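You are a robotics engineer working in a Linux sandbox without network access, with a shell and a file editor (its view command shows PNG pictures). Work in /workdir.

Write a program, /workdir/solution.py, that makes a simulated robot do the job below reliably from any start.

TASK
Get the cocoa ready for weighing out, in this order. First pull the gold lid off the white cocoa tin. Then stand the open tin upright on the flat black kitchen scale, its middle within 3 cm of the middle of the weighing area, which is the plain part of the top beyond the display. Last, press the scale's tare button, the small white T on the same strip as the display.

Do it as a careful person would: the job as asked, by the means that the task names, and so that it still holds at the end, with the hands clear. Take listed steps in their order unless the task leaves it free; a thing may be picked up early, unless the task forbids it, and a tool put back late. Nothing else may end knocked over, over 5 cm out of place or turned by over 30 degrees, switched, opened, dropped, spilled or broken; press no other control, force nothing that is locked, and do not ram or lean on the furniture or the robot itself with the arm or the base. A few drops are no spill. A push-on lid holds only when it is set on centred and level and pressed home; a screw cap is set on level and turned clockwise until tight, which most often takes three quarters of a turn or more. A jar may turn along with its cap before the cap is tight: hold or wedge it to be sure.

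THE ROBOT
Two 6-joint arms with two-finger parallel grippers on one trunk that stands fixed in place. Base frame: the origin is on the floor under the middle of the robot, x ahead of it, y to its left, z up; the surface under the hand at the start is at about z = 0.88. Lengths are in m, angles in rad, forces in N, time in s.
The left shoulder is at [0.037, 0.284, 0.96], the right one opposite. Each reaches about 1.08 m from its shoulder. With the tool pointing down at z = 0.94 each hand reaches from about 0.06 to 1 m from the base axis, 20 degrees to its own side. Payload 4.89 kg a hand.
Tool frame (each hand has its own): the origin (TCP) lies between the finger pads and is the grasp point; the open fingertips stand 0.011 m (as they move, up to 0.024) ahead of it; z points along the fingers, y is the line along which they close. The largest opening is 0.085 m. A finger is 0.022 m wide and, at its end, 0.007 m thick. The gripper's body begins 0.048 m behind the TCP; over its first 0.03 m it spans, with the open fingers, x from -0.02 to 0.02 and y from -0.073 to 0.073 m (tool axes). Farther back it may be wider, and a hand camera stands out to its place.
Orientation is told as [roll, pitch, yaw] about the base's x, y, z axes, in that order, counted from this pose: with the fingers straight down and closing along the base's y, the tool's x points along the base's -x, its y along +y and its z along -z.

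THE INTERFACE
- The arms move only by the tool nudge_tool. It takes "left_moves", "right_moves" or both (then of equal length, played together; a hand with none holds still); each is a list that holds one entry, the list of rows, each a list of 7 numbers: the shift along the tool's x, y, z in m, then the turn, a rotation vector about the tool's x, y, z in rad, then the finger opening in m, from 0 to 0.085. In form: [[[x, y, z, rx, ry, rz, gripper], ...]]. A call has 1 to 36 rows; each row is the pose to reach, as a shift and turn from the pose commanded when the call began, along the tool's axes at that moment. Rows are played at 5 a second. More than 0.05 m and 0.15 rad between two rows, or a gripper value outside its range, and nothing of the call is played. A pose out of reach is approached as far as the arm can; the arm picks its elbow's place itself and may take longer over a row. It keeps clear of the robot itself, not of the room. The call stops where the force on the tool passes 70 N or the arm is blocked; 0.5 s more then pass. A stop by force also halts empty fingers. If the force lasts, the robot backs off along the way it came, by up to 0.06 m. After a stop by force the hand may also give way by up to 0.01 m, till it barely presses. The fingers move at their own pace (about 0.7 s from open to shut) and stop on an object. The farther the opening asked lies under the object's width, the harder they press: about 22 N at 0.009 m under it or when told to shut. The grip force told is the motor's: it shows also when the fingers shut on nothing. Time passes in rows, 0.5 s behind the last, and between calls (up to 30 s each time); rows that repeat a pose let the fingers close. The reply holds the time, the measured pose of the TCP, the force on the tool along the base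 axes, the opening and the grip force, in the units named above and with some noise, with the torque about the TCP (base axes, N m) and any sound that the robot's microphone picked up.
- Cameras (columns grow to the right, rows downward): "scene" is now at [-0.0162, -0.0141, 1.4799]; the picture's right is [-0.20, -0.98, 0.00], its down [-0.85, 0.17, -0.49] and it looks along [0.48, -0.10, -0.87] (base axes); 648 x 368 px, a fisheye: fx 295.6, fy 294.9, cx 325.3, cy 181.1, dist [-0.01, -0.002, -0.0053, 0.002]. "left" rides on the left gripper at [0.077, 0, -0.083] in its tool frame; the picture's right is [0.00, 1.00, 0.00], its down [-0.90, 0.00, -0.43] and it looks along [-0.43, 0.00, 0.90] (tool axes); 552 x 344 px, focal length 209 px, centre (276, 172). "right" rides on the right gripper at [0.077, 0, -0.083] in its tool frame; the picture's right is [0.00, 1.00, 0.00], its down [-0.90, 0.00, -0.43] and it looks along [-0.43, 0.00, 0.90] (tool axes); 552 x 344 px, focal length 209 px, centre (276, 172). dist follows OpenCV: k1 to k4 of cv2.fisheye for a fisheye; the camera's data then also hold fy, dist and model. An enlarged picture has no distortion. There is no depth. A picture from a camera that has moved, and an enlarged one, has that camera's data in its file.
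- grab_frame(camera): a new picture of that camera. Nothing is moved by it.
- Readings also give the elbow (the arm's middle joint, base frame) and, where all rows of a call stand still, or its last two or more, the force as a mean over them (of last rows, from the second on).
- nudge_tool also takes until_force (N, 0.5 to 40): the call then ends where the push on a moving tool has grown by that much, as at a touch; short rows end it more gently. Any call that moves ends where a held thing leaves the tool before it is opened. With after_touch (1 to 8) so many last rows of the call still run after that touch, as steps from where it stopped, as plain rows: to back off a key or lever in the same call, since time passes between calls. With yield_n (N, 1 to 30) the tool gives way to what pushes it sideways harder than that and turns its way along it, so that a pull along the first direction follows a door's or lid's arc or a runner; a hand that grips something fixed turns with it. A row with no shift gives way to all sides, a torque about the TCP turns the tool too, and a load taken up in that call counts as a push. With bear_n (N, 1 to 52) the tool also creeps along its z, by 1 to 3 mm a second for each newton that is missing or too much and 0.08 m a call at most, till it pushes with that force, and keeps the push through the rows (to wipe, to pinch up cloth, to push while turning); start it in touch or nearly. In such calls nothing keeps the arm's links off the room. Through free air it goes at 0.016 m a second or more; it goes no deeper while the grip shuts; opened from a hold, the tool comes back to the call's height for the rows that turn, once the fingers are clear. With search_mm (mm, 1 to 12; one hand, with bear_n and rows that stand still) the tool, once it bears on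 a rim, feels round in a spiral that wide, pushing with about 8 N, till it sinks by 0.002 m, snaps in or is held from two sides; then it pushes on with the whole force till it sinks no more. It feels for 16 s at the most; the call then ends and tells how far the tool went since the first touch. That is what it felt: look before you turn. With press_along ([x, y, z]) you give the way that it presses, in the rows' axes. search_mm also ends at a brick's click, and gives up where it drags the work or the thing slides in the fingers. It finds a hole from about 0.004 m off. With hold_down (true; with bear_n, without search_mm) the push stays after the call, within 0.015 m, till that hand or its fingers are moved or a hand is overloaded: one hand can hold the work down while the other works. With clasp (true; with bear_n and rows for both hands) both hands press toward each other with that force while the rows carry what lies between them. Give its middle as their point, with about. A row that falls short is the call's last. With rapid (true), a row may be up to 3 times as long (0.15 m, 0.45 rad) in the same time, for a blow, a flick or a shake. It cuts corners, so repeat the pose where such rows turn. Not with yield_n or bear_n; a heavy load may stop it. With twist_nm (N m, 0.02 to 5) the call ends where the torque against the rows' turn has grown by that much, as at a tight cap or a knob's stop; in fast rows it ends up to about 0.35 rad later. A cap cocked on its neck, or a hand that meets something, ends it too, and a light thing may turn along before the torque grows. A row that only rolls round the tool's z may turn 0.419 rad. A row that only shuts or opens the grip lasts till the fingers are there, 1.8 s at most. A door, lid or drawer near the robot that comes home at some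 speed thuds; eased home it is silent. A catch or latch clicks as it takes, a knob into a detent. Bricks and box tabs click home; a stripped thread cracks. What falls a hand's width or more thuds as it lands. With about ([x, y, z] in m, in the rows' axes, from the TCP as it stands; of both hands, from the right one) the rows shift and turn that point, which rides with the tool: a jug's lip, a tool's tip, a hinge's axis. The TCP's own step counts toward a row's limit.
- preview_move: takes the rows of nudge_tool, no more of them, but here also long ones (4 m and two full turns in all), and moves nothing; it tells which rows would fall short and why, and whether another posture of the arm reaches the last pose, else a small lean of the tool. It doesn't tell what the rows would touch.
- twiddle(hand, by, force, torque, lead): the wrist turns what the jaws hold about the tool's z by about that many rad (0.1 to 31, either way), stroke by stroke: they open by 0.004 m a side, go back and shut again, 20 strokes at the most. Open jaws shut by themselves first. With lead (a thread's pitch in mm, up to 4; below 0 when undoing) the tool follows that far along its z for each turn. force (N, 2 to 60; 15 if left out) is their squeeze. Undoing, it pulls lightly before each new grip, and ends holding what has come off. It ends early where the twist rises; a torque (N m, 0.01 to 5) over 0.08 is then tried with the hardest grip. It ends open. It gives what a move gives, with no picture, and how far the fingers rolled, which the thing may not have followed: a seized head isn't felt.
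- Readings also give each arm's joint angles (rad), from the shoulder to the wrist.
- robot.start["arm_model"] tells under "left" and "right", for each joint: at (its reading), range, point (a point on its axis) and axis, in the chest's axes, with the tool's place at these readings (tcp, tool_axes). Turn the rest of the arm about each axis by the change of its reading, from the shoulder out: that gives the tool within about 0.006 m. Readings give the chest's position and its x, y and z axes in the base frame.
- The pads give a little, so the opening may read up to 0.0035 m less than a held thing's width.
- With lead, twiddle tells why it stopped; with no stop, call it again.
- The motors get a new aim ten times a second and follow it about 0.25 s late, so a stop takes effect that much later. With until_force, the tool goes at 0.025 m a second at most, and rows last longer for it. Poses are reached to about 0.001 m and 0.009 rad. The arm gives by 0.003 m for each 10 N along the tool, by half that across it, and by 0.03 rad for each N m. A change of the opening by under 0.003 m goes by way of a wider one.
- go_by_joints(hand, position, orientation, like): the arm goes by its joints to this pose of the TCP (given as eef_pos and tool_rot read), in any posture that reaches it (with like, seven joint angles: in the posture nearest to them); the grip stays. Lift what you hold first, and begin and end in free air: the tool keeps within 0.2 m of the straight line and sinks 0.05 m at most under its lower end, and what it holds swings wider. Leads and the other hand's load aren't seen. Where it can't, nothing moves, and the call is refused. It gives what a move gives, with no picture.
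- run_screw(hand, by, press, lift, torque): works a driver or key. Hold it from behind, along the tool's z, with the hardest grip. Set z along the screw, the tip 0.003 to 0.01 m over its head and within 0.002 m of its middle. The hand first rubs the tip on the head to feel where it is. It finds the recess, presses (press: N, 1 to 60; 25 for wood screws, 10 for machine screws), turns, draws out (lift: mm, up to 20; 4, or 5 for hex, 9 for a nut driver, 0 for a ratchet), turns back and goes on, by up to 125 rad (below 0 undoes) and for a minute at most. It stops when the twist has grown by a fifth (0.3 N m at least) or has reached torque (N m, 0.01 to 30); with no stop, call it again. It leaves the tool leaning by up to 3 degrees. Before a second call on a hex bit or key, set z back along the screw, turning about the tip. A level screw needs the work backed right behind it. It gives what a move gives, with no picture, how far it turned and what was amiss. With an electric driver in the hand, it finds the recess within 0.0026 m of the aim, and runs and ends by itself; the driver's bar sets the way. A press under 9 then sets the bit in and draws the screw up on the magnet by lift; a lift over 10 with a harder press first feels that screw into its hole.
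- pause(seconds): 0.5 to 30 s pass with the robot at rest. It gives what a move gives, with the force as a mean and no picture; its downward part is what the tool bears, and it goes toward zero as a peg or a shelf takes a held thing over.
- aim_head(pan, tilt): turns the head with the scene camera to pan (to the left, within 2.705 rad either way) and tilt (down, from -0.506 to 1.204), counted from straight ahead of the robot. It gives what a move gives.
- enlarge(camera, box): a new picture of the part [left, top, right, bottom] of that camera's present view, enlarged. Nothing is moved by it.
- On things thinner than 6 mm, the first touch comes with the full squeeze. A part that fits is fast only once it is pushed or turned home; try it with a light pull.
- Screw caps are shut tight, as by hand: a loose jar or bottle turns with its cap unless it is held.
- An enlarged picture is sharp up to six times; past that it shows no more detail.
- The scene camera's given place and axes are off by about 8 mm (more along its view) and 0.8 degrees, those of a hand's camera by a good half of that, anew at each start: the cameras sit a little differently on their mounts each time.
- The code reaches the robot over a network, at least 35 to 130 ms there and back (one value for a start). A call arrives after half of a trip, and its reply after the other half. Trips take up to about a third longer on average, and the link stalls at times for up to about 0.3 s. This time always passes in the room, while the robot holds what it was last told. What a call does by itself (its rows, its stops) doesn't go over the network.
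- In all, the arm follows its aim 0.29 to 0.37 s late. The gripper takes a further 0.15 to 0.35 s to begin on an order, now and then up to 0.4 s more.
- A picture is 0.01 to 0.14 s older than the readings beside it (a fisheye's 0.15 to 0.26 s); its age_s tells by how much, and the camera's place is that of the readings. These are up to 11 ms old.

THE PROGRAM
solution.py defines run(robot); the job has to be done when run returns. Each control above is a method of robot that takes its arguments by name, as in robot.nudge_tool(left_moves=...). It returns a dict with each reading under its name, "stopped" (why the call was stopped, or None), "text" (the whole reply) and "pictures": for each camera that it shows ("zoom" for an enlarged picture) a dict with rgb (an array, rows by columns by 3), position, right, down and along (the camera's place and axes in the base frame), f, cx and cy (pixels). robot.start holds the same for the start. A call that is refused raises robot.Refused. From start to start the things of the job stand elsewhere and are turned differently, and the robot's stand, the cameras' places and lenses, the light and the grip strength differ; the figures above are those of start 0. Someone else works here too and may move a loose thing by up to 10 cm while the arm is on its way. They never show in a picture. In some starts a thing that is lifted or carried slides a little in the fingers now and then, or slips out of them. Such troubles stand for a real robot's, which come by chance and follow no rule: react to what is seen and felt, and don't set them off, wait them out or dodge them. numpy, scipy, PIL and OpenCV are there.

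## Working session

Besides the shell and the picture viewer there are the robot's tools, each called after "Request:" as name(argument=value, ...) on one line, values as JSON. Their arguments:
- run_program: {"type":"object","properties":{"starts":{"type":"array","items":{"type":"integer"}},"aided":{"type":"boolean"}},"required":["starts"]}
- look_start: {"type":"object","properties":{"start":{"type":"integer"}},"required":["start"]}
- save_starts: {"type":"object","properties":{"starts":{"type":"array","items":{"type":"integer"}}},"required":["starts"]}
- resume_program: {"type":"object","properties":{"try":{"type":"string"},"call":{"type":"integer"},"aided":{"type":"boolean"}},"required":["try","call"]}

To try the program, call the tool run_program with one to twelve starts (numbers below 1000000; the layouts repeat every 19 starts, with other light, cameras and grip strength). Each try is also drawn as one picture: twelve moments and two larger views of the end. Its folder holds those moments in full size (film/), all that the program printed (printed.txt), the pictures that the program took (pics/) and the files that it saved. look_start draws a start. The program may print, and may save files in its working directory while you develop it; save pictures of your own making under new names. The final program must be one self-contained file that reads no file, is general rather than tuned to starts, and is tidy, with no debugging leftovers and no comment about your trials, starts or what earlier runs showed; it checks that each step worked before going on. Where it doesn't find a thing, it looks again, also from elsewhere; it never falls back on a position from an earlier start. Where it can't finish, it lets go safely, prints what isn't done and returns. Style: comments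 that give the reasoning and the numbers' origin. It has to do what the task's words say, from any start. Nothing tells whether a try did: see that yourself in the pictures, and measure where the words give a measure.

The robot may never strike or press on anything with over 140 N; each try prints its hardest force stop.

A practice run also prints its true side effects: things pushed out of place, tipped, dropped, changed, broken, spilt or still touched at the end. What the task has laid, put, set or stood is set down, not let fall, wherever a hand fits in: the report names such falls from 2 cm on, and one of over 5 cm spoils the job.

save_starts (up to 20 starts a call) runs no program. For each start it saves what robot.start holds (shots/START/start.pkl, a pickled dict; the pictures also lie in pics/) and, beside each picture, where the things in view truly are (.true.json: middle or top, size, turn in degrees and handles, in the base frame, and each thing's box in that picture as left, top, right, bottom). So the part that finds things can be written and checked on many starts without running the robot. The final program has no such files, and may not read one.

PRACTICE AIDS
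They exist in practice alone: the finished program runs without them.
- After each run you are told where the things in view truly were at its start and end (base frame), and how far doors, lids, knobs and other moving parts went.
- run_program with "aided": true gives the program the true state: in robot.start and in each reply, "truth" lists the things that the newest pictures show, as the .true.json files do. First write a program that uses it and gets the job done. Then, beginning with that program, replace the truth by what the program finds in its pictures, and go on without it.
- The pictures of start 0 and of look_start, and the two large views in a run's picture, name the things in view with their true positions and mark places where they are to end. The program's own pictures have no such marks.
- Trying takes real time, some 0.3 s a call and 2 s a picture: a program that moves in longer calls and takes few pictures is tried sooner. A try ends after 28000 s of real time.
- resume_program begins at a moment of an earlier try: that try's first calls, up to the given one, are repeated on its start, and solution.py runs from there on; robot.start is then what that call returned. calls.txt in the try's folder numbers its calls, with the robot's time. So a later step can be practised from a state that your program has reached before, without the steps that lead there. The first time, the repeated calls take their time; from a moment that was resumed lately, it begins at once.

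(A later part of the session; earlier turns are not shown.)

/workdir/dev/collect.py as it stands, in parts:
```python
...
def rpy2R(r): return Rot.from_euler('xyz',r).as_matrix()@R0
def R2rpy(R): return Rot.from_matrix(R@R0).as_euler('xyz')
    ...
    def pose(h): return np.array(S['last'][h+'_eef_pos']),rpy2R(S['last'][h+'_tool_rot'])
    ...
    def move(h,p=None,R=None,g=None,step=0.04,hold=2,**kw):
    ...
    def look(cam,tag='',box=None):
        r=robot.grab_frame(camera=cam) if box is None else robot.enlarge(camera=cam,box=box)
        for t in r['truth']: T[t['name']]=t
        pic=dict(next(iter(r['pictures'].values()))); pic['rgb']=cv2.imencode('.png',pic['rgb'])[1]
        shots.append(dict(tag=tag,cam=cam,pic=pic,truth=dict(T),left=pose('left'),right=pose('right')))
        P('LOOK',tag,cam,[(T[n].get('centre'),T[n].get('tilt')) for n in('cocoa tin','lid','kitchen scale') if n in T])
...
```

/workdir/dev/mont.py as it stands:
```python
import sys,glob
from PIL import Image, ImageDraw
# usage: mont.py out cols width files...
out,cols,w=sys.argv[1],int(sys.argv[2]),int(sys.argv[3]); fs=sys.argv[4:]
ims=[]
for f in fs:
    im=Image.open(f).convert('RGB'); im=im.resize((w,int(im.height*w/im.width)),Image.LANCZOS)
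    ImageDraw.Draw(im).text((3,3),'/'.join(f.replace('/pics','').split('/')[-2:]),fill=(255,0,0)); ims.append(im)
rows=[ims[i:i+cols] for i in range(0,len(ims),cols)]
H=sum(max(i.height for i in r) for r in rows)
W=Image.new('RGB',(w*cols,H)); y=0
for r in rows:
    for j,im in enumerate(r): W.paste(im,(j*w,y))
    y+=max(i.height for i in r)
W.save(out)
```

```bash
cd /workdir; for s in 6 8; do echo == $s; tail -13 runs/008_start$s/log.txt | cut -c1-330; done; echo; grep -H 'OFF\|reach\|blocked' runs/008_*/log.txt | cut -c1-260; for s in 1 2 3 4 5 7 9 10 11 15; do echo -n "$s: "; grep -h "pop" runs/008_start$s/log.txt | cut -c1-120; done; python3 dev/mont.py /tmp/m.png 4 400 $(ls runs/008_start6/pics/*.png | tail -4) $(ls runs/008_start8/pics/*.png | tail -4)
```

```text
== 6
LOOK held right [([0.42, -0.096, 0.943], 0), ([0.42, -0.096, 1.0], 0), ([0.7, 0.135, 0.889], 0)]
  r t 33.7 [0.4496, -0.1185, 1.0291] F [0.4, 0.1, 0.6] gap 0.0853 gf 0.0 
  r t 35.8 [0.4483, -0.1162, 1.007] F [-0.3, -0.4, 0.4] gap 0.0853 gf 0.0 
  r t 37.3 [0.4359, -0.1062, 1.0058] F [-0.1, 1.0, 0.5] gap 0.0853 gf 0.1 
  r t 39.5 [0.4356, -0.1064, 1.0063] F [-0.7, -3.8, 0.0] gap 0.0825 gf 21.7 
LOOK gripped left [([0.42, -0.095, 0.943], 0), ([0.42, -0.095, 1.0], 0), ([0.7, 0.135, 0.889], 0)]
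  r t 42.9 [0.4356, -0.1064, 1.0363] F [-0.6, 0.3, -1.0] gap 0.0825 gf 21.8 ['heard: pop']
LOOK pulled left [([0.419, -0.096, 0.943], 0), ([0.42, -0.095, 1.03], 0), ([0.7, 0.135, 0.889], 0)]
  r t 45.2 [0.4616, -0.2698, 1.0365] F [0.3, 0.3, 0.2] gap 0.0001 gf 17.7 ['heard: thud', 'stopped in row 9 (right hand): the held thing left the tool; the commanded pose is now the measured one']
   STOP
LOOK stop left [([0.419, -0.096, 0.943], 0), ([0.485, -0.229, 0.889], 0), ([0.7, 0.135, 0.889], 0)]
LOOK stop right [([0.419, -0.096, 0.943], 0), ([0.485, -0.229, 0.889], 0), ([0.7, 0.135, 0.889], 0)]
LOOK stop scene [([0.419, -0.096, 0.943], 0), ([0.485, -0.229, 0.889], 0), ([0.7, 0.135, 0.889], 0)]
== 8
  l t 32.0 [0.4317, -0.072, 0.9391] F [0.2, -0.3, -0.3] gap 0.0762 gf 30.1 
LOOK held right [([0.431, -0.072, 0.943], 0), ([0.431, -0.072, 1.0], 0), ([0.75, 0.085, 0.889], 0)]
  r t 33.8 [0.4598, -0.0946, 1.0293] F [-0.3, -0.4, 0.2] gap 0.0854 gf 0.0 
   OFF [-0.0014 -0.003  -0.0007]
  r t 35.8 [0.4632, -0.0899, 1.005] F [0.5, -1.0, -1.4] gap 0.0854 gf 0.0 
  r t 37.3 [0.4483, -0.0814, 1.0062] F [0.9, -2.5, 0.8] gap 0.0854 gf 0.5 
  r t 39.3 [0.4489, -0.0825, 1.0072] F [-0.3, -6.4, 2.2] gap 0.082 gf 28.1 
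LOOK gripped left [([0.431, -0.071, 0.943], 0), ([0.431, -0.071, 1.0], 0), ([0.75, 0.085, 0.889], 0)]
  r t 42.0 [0.4477, -0.0802, 1.029] F [-0.1, 0.8, -0.1] gap 0.0625 gf 1.9 ['heard: pop', 'stopped in row 10 (right hand): the held thing left the tool; the commanded pose is now the measured one']
   STOP
LOOK stop left [([0.43, -0.072, 0.944], 1), ([0.385, -0.037, 0.997], 35), ([0.75, 0.085, 0.889], 0)]
LOOK stop right [([0.431, -0.072, 0.943], 1), ([0.385, -0.037, 0.997], 35), ([0.75, 0.085, 0.889], 0)]
LOOK stop scene [([0.431, -0.071, 0.943], 0), ([0.386, -0.037, 0.997], 35), ([0.75, 0.085, 0.889], 0)]

runs/008_start1/log.txt:   OFF [0.0019 0.0014 0.002 ]
runs/008_start1/log.txt:   OFF [0.0012 0.0031 0.0008]
runs/008_start1/log.txt:   OFF [-0.002  -0.0042 -0.0003]
runs/008_start10/log.txt:   OFF [-0.0001 -0.0026 -0.0017]
runs/008_start3/log.txt:   OFF [-0.0022 -0.0021  0.002 ]
runs/008_start3/log.txt:   OFF [ 0.0011 -0.0022  0.0019]
runs/008_start3/log.txt:   OFF [-0.0038  0.002   0.0029]
runs/008_start3/log.txt:   OFF [0.0028 0.0021 0.0023]
runs/008_start3/log.txt:   OFF [-0.0037 -0.0018 -0.0015]
runs/008_start3/log.txt:   OFF [ 0.0033  0.0006 -0.0002]
runs/008_start4/log.txt:   OFF [-0.0017 -0.0026 -0.0006]
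runs/008_start4/log.txt:   OFF [0.0042 0.0028 0.0018]
runs/008_start4/log.txt:   OFF [-0.0032  0.0004 -0.0015]
runs/008_start4/log.txt:   OFF [-0.0045  0.0026  0.0007]
runs/008_start4/log.txt:   OFF [-0.0025  0.0005 -0.0017]
runs/008_start4/log.txt:   OFF [ 0.0024 -0.0018  0.0012]
runs/008_start4/log.txt:   OFF [-0.0014 -0.0031 -0.0005]
runs/008_start4/log.txt:   OFF [0.0017 0.0022 0.0026]
runs/008_start4/log.txt:   OFF [ 0.0036  0.0013 -0.0006]
runs/008_start5/log.txt:   OFF [-0.0003 -0.0021 -0.0026]
runs/008_start5/log.txt:   OFF [0.0007 0.0024 0.0018]
runs/008_start5/log.txt:   OFF [ 0.0017 -0.0029 -0.0014]
runs/008_start5/log.txt:   OFF [-0.0002  0.003   0.0023]
runs/008_start6/log.txt:   OFF [ 0.0027 -0.0013 -0.0008]
runs/008_start7/log.txt:   OFF [-0.0015 -0.0011  0.0025]
runs/008_start7/log.txt:   OFF [ 0.0028  0.0003 -0.0024]
runs/008_start7/log.txt:   OFF [ 0.0024 -0.0021  0.0009]
runs/008_start8/log.txt:   OFF [-0.0019 -0.0002  0.0023]
runs/008_start8/log.txt:   OFF [-0.003   0.0002  0.0011]
runs/008_start8/log.txt:   OFF [-0.0014 -0.003  -0.0007]
1:   r t 45.2 [0.576, -0.1657, 1.0361] F [-0.7, -0.6, 0.1] gap 0.0825 gf 26.0 ['heard: pop']
2:   r t 42.2 [0.5086, -0.1739, 1.0355] F [-0.1, 0.4, 0.0] gap 0.0826 gf 31.5 ['heard: pop']
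3:   r t 41.5 [0.5118, 0.0875, 1.0357] F [0.1, -0.3, -0.4] gap 0.0828 gf 33.2 ['heard: pop']
4:   r t 42.5 [0.5008, 0.0154, 1.037] F [-0.3, -0.7, -0.4] gap 0.0826 gf 32.4 ['heard: pop']
5:   r t 44.8 [0.4911, -0.1007, 1.0351] F [-0.2, -0.1, -0.4] gap 0.0809 gf 35.4 ['heard: pop']
7:   r t 44.2 [0.55, -0.1221, 1.0361] F [-0.8, 0.5, 0.8] gap 0.0812 gf 22.2 ['heard: pop']
9:   r t 44.3 [0.4694, 0.0308, 1.0358] F [-0.4, 0.1, -0.4] gap 0.082 gf 27.3 ['heard: pop']
10:   r t 43.6 [0.5712, -0.0742, 1.0355] F [-0.4, -0.4, -0.1] gap 0.0822 gf 40.8 ['heard: pop']
11:   r t 44.1 [0.552, 0.0504, 1.0357] F [0.2, 0.0, 0.3] gap 0.0824 gf 33.6 ['heard: pop']
15:   r t 42.9 [0.4189, -0.1866, 1.0356] F [0.6, 0.0, 0.4] gap 0.0817 gf 24.9 ['heard: pop']
```

View /tmp/m.png

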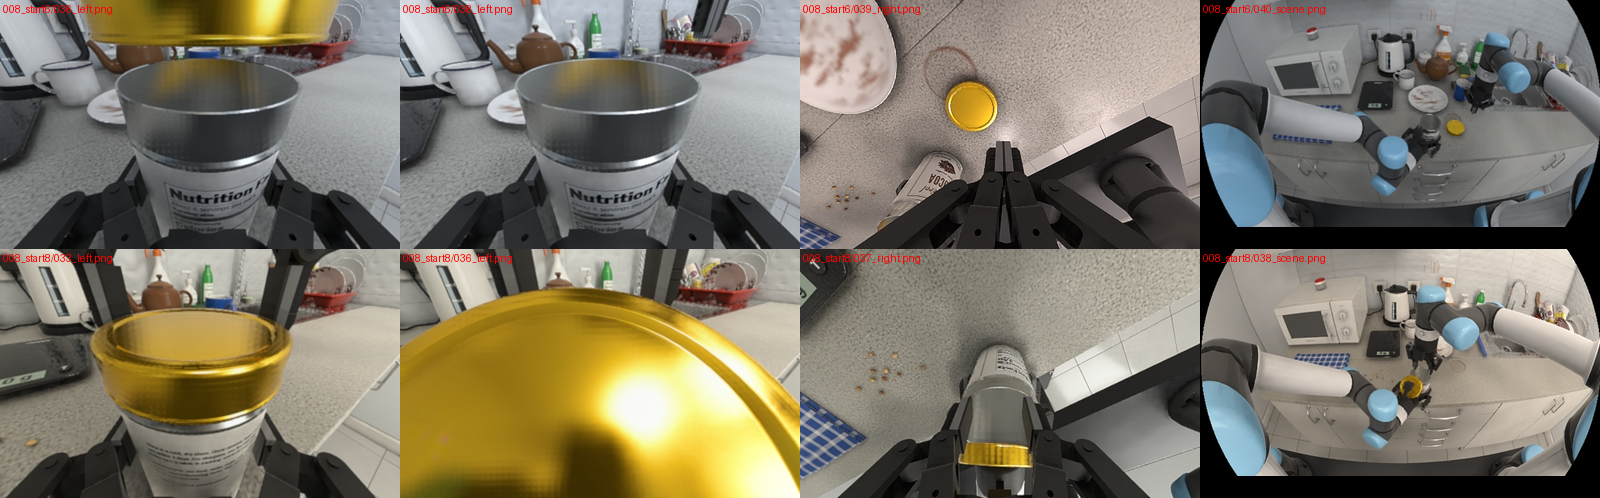

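```bash
cd /workdir; sed -n 21,26p runs/008_start8/calls.txt; python3 - <<'EOF'
s=open('dev/collect.py').read()
head=s[:s.index("    try:\n")]
open('dev/head.py','w').write(head)
body='''    try:
        S['g']['left']=0.0
        look('right','held')
        tin=tinp(); RR=pose('right')[1]; yaw=R2rpy(RR)[2]; RR=rpy2R([0,0,yaw]); u=RR[:,0]
        s=0.011
        move('right',tin+0.036*u+1.03*Z,RR)
        move('right',tin+0.036*u+1.006*Z,RR,step=0.01)
        move('right',tin+0.036*u+1.006*Z,RR,step=0.01)
        move('right',tin+s*u+1.006*Z,RR,step=0.005)
        move('right',g=0.0,hold=1)
        for k in range(6):
            move('right',pose('right')[0]+0.005*Z,step=0.003); look('left','pulled')
        spot=np.array([T['kitchen scale pan']['top'][0]-0.27,tin[1]-0.17,0])
        move('right',spot+s*u+1.036*Z,step=0.025); look('right','lid carried')
        move('right',spot+s*u+0.91*Z,step=0.025); look('right','low')
        move('right',spot+s*u+0.885*Z,step=0.004,until_force=3)
        move('right',g=0.085,hold=1); look('right','opened')
        move('right',pose('right')[0]+0.03*u+0.002*Z,step=0.005); look('right','slid')
        move('right',pose('right')[0]+0.1*Z); look('right','lid down')
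    except StopIteration: pass
'''
open('solution.py','w').write(head+body)
EOF
```

```text
21 30.0 s grab_frame
22 32.0 s nudge_tool
23 32.1 s grab_frame
24 33.8 s nudge_tool
25 35.8 s nudge_tool
26 37.3 s nudge_tool
```

Request:
resume_program(try="008_start8", call=23, aided=true)

```text
start 8: the program ran to its end; ended at 63 s after 29 calls; force stops 0; side effects: cocoa tin is still touched; picture: runs/009_start8/film.png
truly, at the start (base frame, m): cocoa tin middle [0.43, -0.073, 0.943], turned 136.0 degrees; kitchen scale pan top [0.768, 0.085, 0.898], turned -90.0 degrees; kitchen scale tare button middle [0.664, 0.03, 0.899], slid to -0.0 (shut 0.0, open 0.002); lid middle [0.43, -0.073, 1.0], turned 136.0 degrees; microwave power dial middle [0.74, 0.276, 1.074], turned to 180.0 degrees (shut 0.0, open 180.0); microwave timer dial middle [0.74, 0.276, 0.977], turned to 0.0 degrees (shut 0.0, open 300.0); used plate middle [0.72, -0.175, 0.89], turned -90.0 degrees
truly, at the end (base frame, m): cocoa tin middle [0.431, -0.072, 0.943], turned 136.0 degrees; kitchen scale pan top [0.768, 0.085, 0.898], turned -90.0 degrees; kitchen scale tare button middle [0.664, 0.03, 0.899], slid to -0.0 (shut 0.0, open 0.002); lid middle [0.5, -0.242, 0.889], turned 136.0 degrees; crumb middle [0.542, 0.057, 0.882], turned 77.0 degrees; crumb middle [0.544, 0.108, 0.883], turned -23.0 degrees; used plate middle [0.72, -0.175, 0.89], turned -90.0 degrees; top drawer middle [0.612, -0.199, 0.761], slid to 0.0 (shut 0.0, open 0.475); worn sponge middle [0.832, -0.365, 0.892]; dish brush middle [0.778, -0.455, 0.9], turned 0.0 degrees; kitchen scale middle [0.75, 0.085, 0.889], turned -90.0 degrees; used cup middle [0.845, -0.055, 0.92], turned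 70.0 degrees; second drawer middle [0.612, -0.199, 0.622], slid to 0.0 (shut 0.0, open 0.475); teapot lid middle [0.925, -0.244, 1.009], turned -90.0 degrees; teapot middle [0.925, -0.24, 0.939], turned -90.0 degrees
truly, parts that move: kitchen scale tare button slides from 0 (shut) to 2 (open) mm: -0 at the start, -0 to -0 on the way, -0 at the end; microwave power dial turns from 0 (shut) to 180 (open) degrees: 180 at the start, 180 to 180 on the way, 180 at the end; microwave timer dial turns from 0 (shut) to 300 (open) degrees: 0 at the start, 0 to 0 on the way, 0 at the end; top drawer slides from 0 (shut) to 475 (open) mm: 0 at the start, 0 to 0 on the way, 0 at the end; microwave door turns from 0 (shut) to 100 (open) degrees: 0 at the start, 0 to 0 on the way, 0 at the end; dial turns from 0 (shut) to 355 (open) degrees: 0 at the start, 0 to 0 on the way, 0 at the end; microwave turntable turns from 0 (shut) to 90 (open) degrees: 0 at the start, 0 to 0 on the way, 0 at the end; second drawer slides from 0 (shut) to 475 (open) mm: 0 at the start, 0 to 0 on the way, 0 at the end
```

Request:
resume_program(try="008_start6", call=23, aided=true)

```text
start 6: the program ran to its end; ended at 63 s after 29 calls; force stops 0; side effects: cocoa tin is still touched; picture: runs/010_start6/film.png
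truly, at the start (base frame, m): cocoa tin middle [0.419, -0.096, 0.943], turned 13.0 degrees; kitchen scale pan top [0.718, 0.135, 0.898], turned -90.0 degrees; kitchen scale tare button middle [0.614, 0.08, 0.899], slid to -0.0 (shut 0.0, open 0.002); lid middle [0.419, -0.096, 1.0], turned 13.0 degrees; microwave power dial middle [0.691, 0.326, 1.074], turned to 180.0 degrees (shut 0.0, open 180.0); mug middle [0.68, -0.3, 0.927], turned 180.0 degrees; microwave timer dial middle [0.691, 0.326, 0.977], turned to 0.0 degrees (shut 0.0, open 300.0); used plate middle [0.67, -0.125, 0.89], turned -90.0 degrees; worn sponge middle [0.782, -0.315, 0.892]; dish brush middle [0.728, -0.405, 0.9], turned 0.0 degrees; tea towel middle [0.513, 0.47, 0.883], its own corners [[0.399, 0.303, 0.881], [0.404, 0.305, 0.883], [0.403, 0.311, 0.884], [0.403, 0.316, 0.886]], 27% lying open; teapot lid middle [0.875, -0.194, 1.009], turned -90.0 degrees; microwave door middle [0.718, 0.556, 1.021], turned to 0.0 degrees (shut 0.0, open 100.0); kitchen scale middle [0.7, 0.135, 0.889], turned -90.0 degrees; top drawer middle [0.562, -0.149, 0.761], slid to 0.0 (shut 0.0, open 0.475)
truly, at the end (base frame, m): cocoa tin middle [0.419, -0.095, 0.943], turned 13.0 degrees; kitchen scale pan top [0.718, 0.135, 0.898], turned -90.0 degrees; lid middle [0.447, -0.265, 0.889], turned 15.0 degrees; mug middle [0.68, -0.3, 0.927], turned 180.0 degrees; top drawer middle [0.562, -0.149, 0.761], slid to 0.0 (shut 0.0, open 0.475); used plate middle [0.67, -0.125, 0.89], turned -90.0 degrees; dish brush middle [0.728, -0.405, 0.9], turned 0.0 degrees; worn sponge middle [0.782, -0.315, 0.892]; second drawer middle [0.562, -0.149, 0.622], slid to 0.0 (shut 0.0, open 0.475); kitchen scale middle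 [0.7, 0.135, 0.889], turned -90.0 degrees; used cup middle [0.795, -0.005, 0.92], turned 70.0 degrees; teapot lid middle [0.875, -0.194, 1.009], turned -90.0 degrees; teapot middle [0.875, -0.19, 0.939], turned -90.0 degrees
truly, parts that move: kitchen scale tare button slides from 0 (shut) to 2 (open) mm: -0 at the start, -0 to -0 on the way, -0 at the end; microwave power dial turns from 0 (shut) to 180 (open) degrees: 180 at the start, 180 to 180 on the way, 180 at the end; microwave timer dial turns from 0 (shut) to 300 (open) degrees: 0 at the start, 0 to 0 on the way, 0 at the end; microwave door turns from 0 (shut) to 100 (open) degrees: 0 at the start, 0 to 0 on the way, 0 at the end; top drawer slides from 0 (shut) to 475 (open) mm: 0 at the start, 0 to 0 on the way, 0 at the end; second drawer slides from 0 (shut) to 475 (open) mm: 0 at the start, 0 to 0 on the way, 0 at the end; third drawer slides from 0 (shut) to 475 (open) mm: 0 at the start, 0 to 0 on the way, 0 at the end
```

```bash
cd /workdir; for d in runs/009_* runs/010_*; do echo == $d; tail -n +5 $d/log.txt | cut -c1-200 | sed 's/, (\[0.7[0-9]*, 0.[0-9]*, 0.889\], 0)//'; done
```

```text
== runs/009_start8
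  r t 36.8 [0.462, -0.0914, 1.0062] F [-0.8, -0.4, -0.1] gap 0.0854 gf 0.0 
  r t 39.1 [0.4406, -0.0781, 1.0063] F [0.5, -0.4, 0.6] gap 0.0854 gf 0.0 
  r t 41.1 [0.4406, -0.0783, 1.0067] F [0.3, 0.0, 2.8] gap 0.0839 gf 29.7 
  r t 42.6 [0.4399, -0.0779, 1.0078] F [3.1, -1.3, -6.9] gap 0.0839 gf 29.3 
   OFF [-0.0007  0.0004 -0.0039]
LOOK pulled left [([0.43, -0.072, 0.944], 0), ([0.43, -0.072, 1.002], 0)]
  r t 44.1 [0.4399, -0.077, 1.0156] F [0.6, 0.5, 0.0] gap 0.0839 gf 30.0 ['heard: pop']
LOOK pulled left [([0.431, -0.072, 0.943], 0), ([0.43, -0.071, 1.009], 0)]
  r t 45.7 [0.4399, -0.0769, 1.0197] F [-0.1, -0.1, -0.4] gap 0.0839 gf 29.7 
LOOK pulled left [([0.431, -0.072, 0.943], 0), ([0.43, -0.071, 1.013], 0)]
  r t 47.3 [0.4397, -0.077, 1.025] F [-0.1, 0.1, 0.0] gap 0.0839 gf 29.9 
LOOK pulled left [([0.431, -0.072, 0.943], 0), ([0.43, -0.071, 1.019], 0)]
  r t 48.8 [0.4399, -0.077, 1.0305] F [-0.9, -0.2, -0.6] gap 0.0839 gf 30.0 
LOOK pulled left [([0.431, -0.072, 0.943], 0), ([0.43, -0.071, 1.024], 0)]
  r t 50.4 [0.4398, -0.077, 1.0348] F [-0.4, -0.2, 0.7] gap 0.0839 gf 29.7 
LOOK pulled left [([0.431, -0.072, 0.943], 0), ([0.43, -0.071, 1.029], 0)]
  r t 53.1 [0.5068, -0.2481, 1.0349] F [0.2, -0.1, -0.2] gap 0.0839 gf 30.3 
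LOOK lid carried right [([0.431, -0.072, 0.943], 0), ([0.497, -0.242, 1.029], 0)]
  r t 55.3 [0.5067, -0.2481, 0.9105] F [0.0, -0.2, -0.5] gap 0.0839 gf 30.4 
LOOK low right [([0.431, -0.072, 0.943], 0), ([0.497, -0.242, 0.904], 0)]
  r t 57.3 [0.5092, -0.2482, 0.8952] F [1.3, -0.2, -0.1] gap 0.0839 gf 29.9 ["stopped in row 6 (right hand): the force on the tool changed by as much as was asked; the commanded pose now lies on the r
  r t 58.9 [0.5092, -0.2482, 0.8952] F [-0.3, -0.7, -0.7] gap 0.0851 gf 0.0 
LOOK opened right [([0.431, -0.072, 0.943], 0), ([0.5, -0.242, 0.889], 0)]
  r t 61.5 [0.5344, -0.2652, 0.8972] F [0.9, 0.8, -0.4] gap 0.0851 gf 0.1 
LOOK slid right [([0.431, -0.072, 0.943], 0), ([0.5, -0.242, 0.889], 0)]
  r t 63.4 [0.5332, -0.2635, 0.9974] F [-0.8, -0.1, 0.1] gap 0.0851 gf 0.2 
LOOK lid down right [([0.431, -0.072, 0.943], 0), ([0.5, -0.242, 0.889], 0)]
== runs/010_start6
  r t 39.1 [0.4287, -0.1017, 1.0059] F [-0.5, -0.9, -0.5] gap 0.0853 gf 0.4 
  r t 40.6 [0.4286, -0.1019, 1.0063] F [-0.3, -1.3, 1.0] gap 0.0853 gf 22.0 
  r t 42.2 [0.4284, -0.1019, 1.0111] F [0.8, 0.1, -0.3] gap 0.0853 gf 22.1 ['heard: pop']
LOOK pulled left [([0.419, -0.095, 0.943], 0), ([0.42, -0.095, 1.005], 0)]
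  r t 43.8 [0.4284, -0.102, 1.0156] F [-0.3, 0.0, -0.2] gap 0.0853 gf 21.7 
LOOK pulled left [([0.419, -0.095, 0.943], 0), ([0.419, -0.095, 1.01], 0)]
  r t 45.3 [0.4285, -0.1021, 1.0205] F [-0.3, -0.3, 0.4] gap 0.0853 gf 21.9 
LOOK pulled left [([0.419, -0.095, 0.943], 0), ([0.419, -0.095, 1.015], 0)]
  r t 47.0 [0.4284, -0.1019, 1.0262] F [1.0, -0.2, 0.0] gap 0.0853 gf 21.9 
LOOK pulled left [([0.419, -0.095, 0.943], 0), ([0.42, -0.095, 1.02], 0)]
  r t 48.5 [0.4285, -0.1021, 1.0309] F [0.2, -0.4, -0.5] gap 0.0853 gf 21.7 
LOOK pulled left [([0.419, -0.095, 0.943], 0), ([0.42, -0.095, 1.025], 0)]
  r t 50.1 [0.4285, -0.102, 1.0357] F [0.6, -0.6, -0.4] gap 0.0853 gf 22.1 
LOOK pulled left [([0.419, -0.095, 0.943], 0), ([0.42, -0.095, 1.03], 0)]
  r t 52.7 [0.4572, -0.2716, 1.0358] F [0.7, -0.4, 0.0] gap 0.0853 gf 22.0 
LOOK lid carried right [([0.419, -0.095, 0.943], 0), ([0.448, -0.265, 1.03], 0)]
  r t 55.1 [0.4582, -0.2739, 0.9102] F [0.4, 0.8, -0.4] gap 0.0853 gf 21.8 
LOOK low right [([0.419, -0.095, 0.943], 0), ([0.449, -0.267, 0.904], 0)]
  r t 57.1 [0.4572, -0.2723, 0.8949] F [0.9, 0.0, 0.5] gap 0.0848 gf 22.4 ["stopped in row 6 (right hand): the force on the tool changed by as much as was asked; the commanded pose now lies on the row
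  r t 58.9 [0.4572, -0.2723, 0.8949] F [0.0, -0.5, 0.2] gap 0.0851 gf 0.0 
LOOK opened right [([0.419, -0.095, 0.943], 0), ([0.447, -0.265, 0.889], 0)]
  r t 61.5 [0.4806, -0.2897, 0.897] F [0.1, 0.7, -0.5] gap 0.0851 gf 0.0 
LOOK slid right [([0.419, -0.095, 0.943], 0), ([0.447, -0.265, 0.889], 0)]
  r t 63.3 [0.4808, -0.2906, 0.9964] F [-0.1, 1.1, -0.1] gap 0.0851 gf 0.0 
LOOK lid down right [([0.419, -0.095, 0.943], 0), ([0.447, -0.265, 0.889], 0)]
```

```bash
cd /workdir; tail -2 runs/010_start6/calls.txt; cp dev/head.py solution.py; cat >> solution.py <<'EOF'
    try:
        S['g']['left']=0.0
        out=open('out.txt','w')
        look('right')
        yaw0=R2rpy(pose('right')[1])[2]
        lid=lambda:np.array(T['lid']['centre'][:2]+[0])
        for k in range(14):
            RR=rpy2R([0,0,yaw0-np.radians(2.5*k)]); u=RR[:,0]; c=lid()
            move('right',c+0.04*u+0.896*Z,RR); move('right',c+0.04*u+0.896*Z,RR)
            move('right',c+0.004*u+0.896*Z,RR,step=0.006); look('right'); c1=lid(); y1=T['lid']['yaw']
            s=(pose('right')[0]-c1)@u
            l=move('right',g=0.0,hold=1); g=l['right_finger_gap']
            l=move('right',g=0.085,hold=1)
            move('right',pose('right')[0]+0.04*u,step=0.006); look('right'); c2=lid()
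            print('rel yaw %.0f in-moved %.3f s %.4f gap %.4f open %.4f out-moved %.3f spun %.0f'%((np.degrees(yaw0)-2.5*k-y1)%90,np.linalg.norm(c1-c),s,g,l['right_finger_gap'],np.linalg.norm(c2-c1),T['lid']['yaw']-y1),file=out,flush=True)
    except StopIteration: pass
EOF
```

```text
51 63.3 s nudge_tool
52 63.4 s grab_frame
```

Request:
resume_program(try="010_start6", call=52, aided=true)

```text
start 6: the program ran to its end; ended at 219 s after 113 calls; force stops 0; side effects: cocoa tin is still touched; picture: runs/011_start6/film.png
truly, at the start (base frame, m): cocoa tin middle [0.419, -0.096, 0.943], turned 13.0 degrees; kitchen scale pan top [0.718, 0.135, 0.898], turned -90.0 degrees; kitchen scale tare button middle [0.614, 0.08, 0.899], slid to -0.0 (shut 0.0, open 0.002); lid middle [0.419, -0.096, 1.0], turned 13.0 degrees; microwave power dial middle [0.691, 0.326, 1.074], turned to 180.0 degrees (shut 0.0, open 180.0); mug middle [0.68, -0.3, 0.927], turned 180.0 degrees; microwave timer dial middle [0.691, 0.326, 0.977], turned to 0.0 degrees (shut 0.0, open 300.0); used plate middle [0.67, -0.125, 0.89], turned -90.0 degrees; worn sponge middle [0.782, -0.315, 0.892]; dish brush middle [0.728, -0.405, 0.9], turned 0.0 degrees; tea towel middle [0.513, 0.47, 0.883], its own corners [[0.399, 0.303, 0.881], [0.404, 0.305, 0.883], [0.403, 0.311, 0.884], [0.403, 0.316, 0.886]], 27% lying open; teapot lid middle [0.875, -0.194, 1.009], turned -90.0 degrees; microwave door middle [0.718, 0.556, 1.021], turned to 0.0 degrees (shut 0.0, open 100.0); kitchen scale middle [0.7, 0.135, 0.889], turned -90.0 degrees; top drawer middle [0.562, -0.149, 0.761], slid to 0.0 (shut 0.0, open 0.475)
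truly, at the end (base frame, m): cocoa tin middle [0.419, -0.095, 0.943], turned 13.0 degrees; kitchen scale pan top [0.718, 0.135, 0.898], turned -90.0 degrees; lid middle [0.457, -0.276, 0.889], turned 13.0 degrees; mug middle [0.68, -0.3, 0.927], turned 180.0 degrees; top drawer middle [0.562, -0.149, 0.761], slid to 0.0 (shut 0.0, open 0.475); used plate middle [0.67, -0.125, 0.89], turned -90.0 degrees; dish brush middle [0.728, -0.405, 0.9], turned 0.0 degrees; worn sponge middle [0.782, -0.315, 0.892]; second drawer middle [0.562, -0.149, 0.622], slid to 0.0 (shut 0.0, open 0.475); kitchen scale middle [0.7, 0.135, 0.889], turned -90.0 degrees; used cup middle [0.795, -0.005, 0.92], turned 70.0 degrees; teapot middle [0.875, -0.19, 0.939], turned -90.0 degrees; teapot lid middle [0.875, -0.194, 1.009], turned -90.0 degrees
truly, parts that move: kitchen scale tare button slides from 0 (shut) to 2 (open) mm: -0 at the start, -0 to -0 on the way, -0 at the end; microwave power dial turns from 0 (shut) to 180 (open) degrees: 180 at the start, 180 to 180 on the way, 180 at the end; microwave timer dial turns from 0 (shut) to 300 (open) degrees: 0 at the start, 0 to 0 on the way, 0 at the end; microwave door turns from 0 (shut) to 100 (open) degrees: 0 at the start, 0 to 0 on the way, 0 at the end; top drawer slides from 0 (shut) to 475 (open) mm: 0 at the start, 0 to 0 on the way, 0 at the end; second drawer slides from 0 (shut) to 475 (open) mm: 0 at the start, 0 to 0 on the way, 0 at the end; third drawer slides from 0 (shut) to 475 (open) mm: 0 at the start, 0 to 0 on the way, 0 at the end
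```

```bash
cd /workdir; cat runs/011_*/out.txt
```

```text
rel yaw 42 in-moved 0.004 s 0.0094 gap 0.0853 open 0.0853 out-moved 0.000 spun 0
rel yaw 38 in-moved 0.001 s 0.0057 gap 0.0847 open 0.0850 out-moved 0.001 spun 0
rel yaw 36 in-moved 0.000 s 0.0044 gap 0.0845 open 0.0852 out-moved 0.000 spun 0
rel yaw 33 in-moved 0.000 s 0.0037 gap 0.0841 open 0.0854 out-moved 0.000 spun 0
rel yaw 31 in-moved 0.001 s 0.0042 gap 0.0850 open 0.0853 out-moved 0.000 spun 0
rel yaw 28 in-moved 0.000 s 0.0037 gap 0.0853 open 0.0853 out-moved 0.000 spun 0
rel yaw 27 in-moved 0.003 s 0.0057 gap 0.0853 open 0.0853 out-moved 0.001 spun 0
rel yaw 24 in-moved 0.005 s 0.0097 gap 0.0852 open 0.0858 out-moved 0.005 spun 0
rel yaw 22 in-moved 0.007 s 0.0111 gap 0.0850 open 0.0857 out-moved 0.019 spun 0
rel yaw 19 in-moved 0.005 s 0.0093 gap 0.0854 open 0.0854 out-moved 0.014 spun 0
rel yaw 17 in-moved 0.001 s 0.0048 gap 0.0854 open 0.0854 out-moved 0.001 spun 0
rel yaw 14 in-moved 0.000 s 0.0033 gap 0.0845 open 0.0850 out-moved 0.000 spun 1
rel yaw 11 in-moved 0.000 s 0.0038 gap 0.0840 open 0.0854 out-moved 0.000 spun 0
rel yaw 9 in-moved 0.000 s 0.0045 gap 0.0844 open 0.0854 out-moved 0.001 spun 0
```

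```bash
cd /workdir && ls && ls dev runs && cat dev/head.py && cat dev/collect.py
```

```text
dev
pics
runs
shots
solution.py
start0
dev:
collect.py
head.py
kin.py
lib0.py
m1.py
mont.py

runs:
002_start0
003_start0
004_start0
005_start0
006_start0
006_start3
007_start3
008_start1
008_start10
008_start11
008_start15
008_start2
008_start3
008_start4
008_start5
008_start6
008_start7
008_start8
008_start9
009_start8
010_start6
011_start6
import numpy as np, cv2, pickle
from scipy.spatial.transform import Rotation as Rot
R0=np.diag([-1.,1.,-1.]); Z=np.array([0,0,1.])
def rpy2R(r): return Rot.from_euler('xyz',r).as_matrix()@R0
def R2rpy(R): return Rot.from_matrix(R@R0).as_euler('xyz')
def toolR(az,down):
    z=np.array([np.cos(az)*np.cos(down),np.sin(az)*np.cos(down),-np.sin(down)])
    y=np.array([np.sin(az),-np.cos(az),0.])
    return np.column_stack([np.cross(y,z),y,z])
def run(robot):
    log=open('log.txt','w'); shots=[]
    def P(*a): print(*a,file=log,flush=True)
    S={'last':robot.start,'g':{'left':.085,'right':.085}}; T={}
    def pose(h): return np.array(S['last'][h+'_eef_pos']),rpy2R(S['last'][h+'_tool_rot'])
    def note(h,l):
        S['last']=l
        ex=[x for x in l['text'].split('\n') if not x.startswith(('left_','right_','chest','head','time')) and 'joints allow' not in x]
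        P(' ',h[0],'t',l['time'],l[h+'_eef_pos'],'F',l[h+'_ft_force'],'gap',l[h+'_finger_gap'],'gf',l[h+'_gripper_force'],ex or '')
    def move(h,p=None,R=None,g=None,step=0.04,hold=2,**kw):
        p0,Ra=pose(h); p=p0 if p is None else np.array(p,float); R=Ra if R is None else R
        if g is not None: S['g'][h]=g
        d=Ra.T@(p-p0); rv=Rot.from_matrix(Ra.T@R).as_rotvec()
        n=min(34,max(1,int(np.ceil(max(np.linalg.norm(d)/step,np.linalg.norm(rv)/0.13)))))
        rows=[list(map(float,[*(d*k/n),*(rv*k/n),S['g'][h]])) for k in range(1,n+1)]
        l=robot.nudge_tool(**{h+'_moves':[rows+[rows[-1]]*hold]},**kw); note(h,l)
        if np.linalg.norm(pose(h)[0]-p)>0.003 and not l['stopped']: P('   OFF',np.round(pose(h)[0]-p,4))
        if l['stopped'] and 'until_force' not in kw:
            P('   STOP'); look('left','stop'); look('right','stop'); look('scene','stop'); raise StopIteration
        return l
    def look(cam,tag='',box=None):
        r=robot.grab_frame(camera=cam) if box is None else robot.enlarge(camera=cam,box=box)
        for t in r['truth']: T[t['name']]=t
        pic=dict(next(iter(r['pictures'].values()))); pic['rgb']=cv2.imencode('.png',pic['rgb'])[1]
        shots.append(dict(tag=tag,cam=cam,pic=pic,truth=dict(T),left=pose('left'),right=pose('right')))
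        P('LOOK',tag,cam,[(T[n].get('centre'),T[n].get('tilt')) for n in('cocoa tin','lid','kitchen scale') if n in T])
    tinp=lambda:np.array(T['cocoa tin']['centre'][:2]+[0])
import numpy as np, cv2, pickle
from scipy.spatial.transform import Rotation as Rot
R0=np.diag([-1.,1.,-1.]); Z=np.array([0,0,1.])
def rpy2R(r): return Rot.from_euler('xyz',r).as_matrix()@R0
def R2rpy(R): return Rot.from_matrix(R@R0).as_euler('xyz')
def toolR(az,down):
    z=np.array([np.cos(az)*np.cos(down),np.sin(az)*np.cos(down),-np.sin(down)])
    y=np.array([np.sin(az),-np.cos(az),0.])
    return np.column_stack([np.cross(y,z),y,z])
def run(robot):
    log=open('log.txt','w'); shots=[]
    def P(*a): print(*a,file=log,flush=True)
    S={'last':robot.start,'g':{'left':.085,'right':.085}}; T={}
    def pose(h): return np.array(S['last'][h+'_eef_pos']),rpy2R(S['last'][h+'_tool_rot'])
    def note(h,l):
        S['last']=l
        ex=[x for x in l['text'].split('\n') if not x.startswith(('left_','right_','chest','head','time')) and 'joints allow' not in x]
        P(' ',h[0],'t',l['time'],l[h+'_eef_pos'],'F',l[h+'_ft_force'],'gap',l[h+'_finger_gap'],'gf',l[h+'_gripper_force'],ex or '')
    def move(h,p=None,R=None,g=None,step=0.04,hold=2,**kw):
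        p0,Ra=pose(h); p=p0 if p is None else np.array(p,float); R=Ra if R is None else R
        if g is not None: S['g'][h]=g
        d=Ra.T@(p-p0); rv=Rot.from_matrix(Ra.T@R).as_rotvec()
        n=min(34,max(1,int(np.ceil(max(np.linalg.norm(d)/step,np.linalg.norm(rv)/0.13)))))
        rows=[list(map(float,[*(d*k/n),*(rv*k/n),S['g'][h]])) for k in range(1,n+1)]
        l=robot.nudge_tool(**{h+'_moves':[rows+[rows[-1]]*hold]},**kw); note(h,l)
        if np.linalg.norm(pose(h)[0]-p)>0.003 and not l['stopped']: P('   OFF',np.round(pose(h)[0]-p,4))
        if l['stopped'] and 'until_force' not in kw:
            P('   STOP'); look('left','stop'); look('right','stop'); look('scene','stop'); raise StopIteration
        return l
    def look(cam,tag='',box=None):
        r=robot.grab_frame(camera=cam) if box is None else robot.enlarge(camera=cam,box=box)
        for t in r['truth']: T[t['name']]=t
        pic=dict(next(iter(r['pictures'].values()))); pic['rgb']=cv2.imencode('.png',pic['rgb'])[1]
        shots.append(dict(tag=tag,cam=cam,pic=pic,truth=dict(T),left=pose('left'),right=pose('right')))
        P('LOOK',tag,cam,[(T[n].get('centre'),T[n].get('tilt')) for n in('cocoa tin','lid','kitchen scale') if n in T])
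    tinp=lambda:np.array(T['cocoa tin']['centre'][:2]+[0])
    try:
        robot.aim_head(pan=0.0,tilt=0.8)
        move('right',[0.5,-0.3,1.17]); move('left',[0.5,0.36,1.2])
        look('scene','first')
        note('left',robot.go_by_joints(hand='left',position=[0.56,0.36,1.13],orientation=list(R2rpy(toolR(-0.1,0.14))),like=[-0.2,-0.2,0,2.1,0.2,-1.2,0]))
        P(S['last']['left_joint angles'])
        look('scene','parked')
        tin=tinp()
        az=np.clip(np.arctan2(tin[1]-0.42,tin[0]-0.06)+0.35,-0.75,-0.33)
        RL=toolR(az,0.14); u=np.array([np.cos(az),np.sin(az),0])
        RR=rpy2R([0,0,az+np.pi])
        for yaw,off,z in((0,0.06,1.19),((az+np.pi)/2,-0.02,1.10),(az+np.pi,0.06,1.09)):
            R=rpy2R([0,0,yaw]); move('right',tinp()-off*R[:,0]+z*Z,R); look('right','cal')
        move('right',tinp()+0.04*u+1.13*Z,RR); look('right','watch')
        move('left',tinp()-0.11*u+1.07*Z,RL); look('right','staged')
        move('left',tinp()-0.08*u+0.94*Z,RL); look('right','pre'); look('left','pre')
        l=move('left',tinp()+0.94*Z,RL,step=0.015,until_force=4); look('right','around')
        move('left',g=0.0,hold=1); look('right','held')
        tin=tinp()
        move('right',tin+0.036*u+1.03*Z,RR)
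        move('right',tin+0.036*u+1.006*Z,RR,step=0.01,until_force=5)
        move('right',tin+0.019*u+1.006*Z,RR,step=0.01)
        move('right',g=0.0,hold=1); look('left','gripped')
        move('right',pose('right')[0]+0.03*Z,step=0.003); look('left','pulled')
        spot=np.array([T['kitchen scale pan']['top'][0]-0.27,tin[1]-0.17,0])
        move('right',spot+0.019*u+1.036*Z,step=0.025); look('right','lid carried')
        move('right',spot+0.019*u+0.91*Z,step=0.025)
        move('right',spot+0.019*u+0.885*Z,step=0.004,until_force=3)
        move('right',g=0.085,hold=1)
        move('right',pose('right')[0]+0.02*u+0.003*Z)
        move('right',pose('right')[0]+0.2*Z); look('right','lid down'); look('left','open')
        R=rpy2R([0,0,0])
        pan=np.array(T['kitchen scale pan']['top'])
        move('right',[pan[0]-0.12,pan[1]-0.16,1.10],R); look('right','scale'); look('scene','scale')
        move('right',[pan[0]-0.1,pan[1]-0.24,1.12],R)
        pan=np.array(T['kitchen scale pan']['top'])
        move('left',pose('left')[0]+0.035*Z,step=0.01,hold=3); look('left','lifted')
        R2=toolR(-0.35,0.14); u2=np.array([np.cos(-0.35),np.sin(-0.35),0])
        move('left',[pan[0]-0.2,pan[1],0.975],R2,step=0.02,hold=3); look('left','carry'); look('right','carry')
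        pan=np.array(T['kitchen scale pan']['top'])
        move('left',[pan[0],pan[1],0.975],R2,step=0.02,hold=3); look('left','over'); look('right','over')
        move('left',[pan[0],pan[1],0.945],R2,step=0.003,until_force=4)
        move('left',g=0.085,hold=1)
        move('left',pose('left')[0]-0.1*u2,step=0.015); look('left','placed')
        move('left',pose('left')[0]-0.12*u2+[0,0.1,0.08]); look('right','placed far')
        btn=np.array(T['kitchen scale tare button']['centre'])*[1,1,0]
        move('right',btn+[-0.02,-0.03,1.05],R); look('right','placed'); look('right','placed zoom',[176,60,426,216])
        move('right',btn+0.99*Z,R,g=0.0); look('right','over button')
        move('right',btn+0.935*Z,R)
        move('right',btn+0.91*Z,R,step=0.003,until_force=6)
        move('right',btn+0.99*Z,R); look('right','pressed')
        move('right',btn+[-0.1,-0.1,1.1],R)
    except StopIteration: pass
    finally: pickle.dump(shots,open('shots.pkl','wb'))
```

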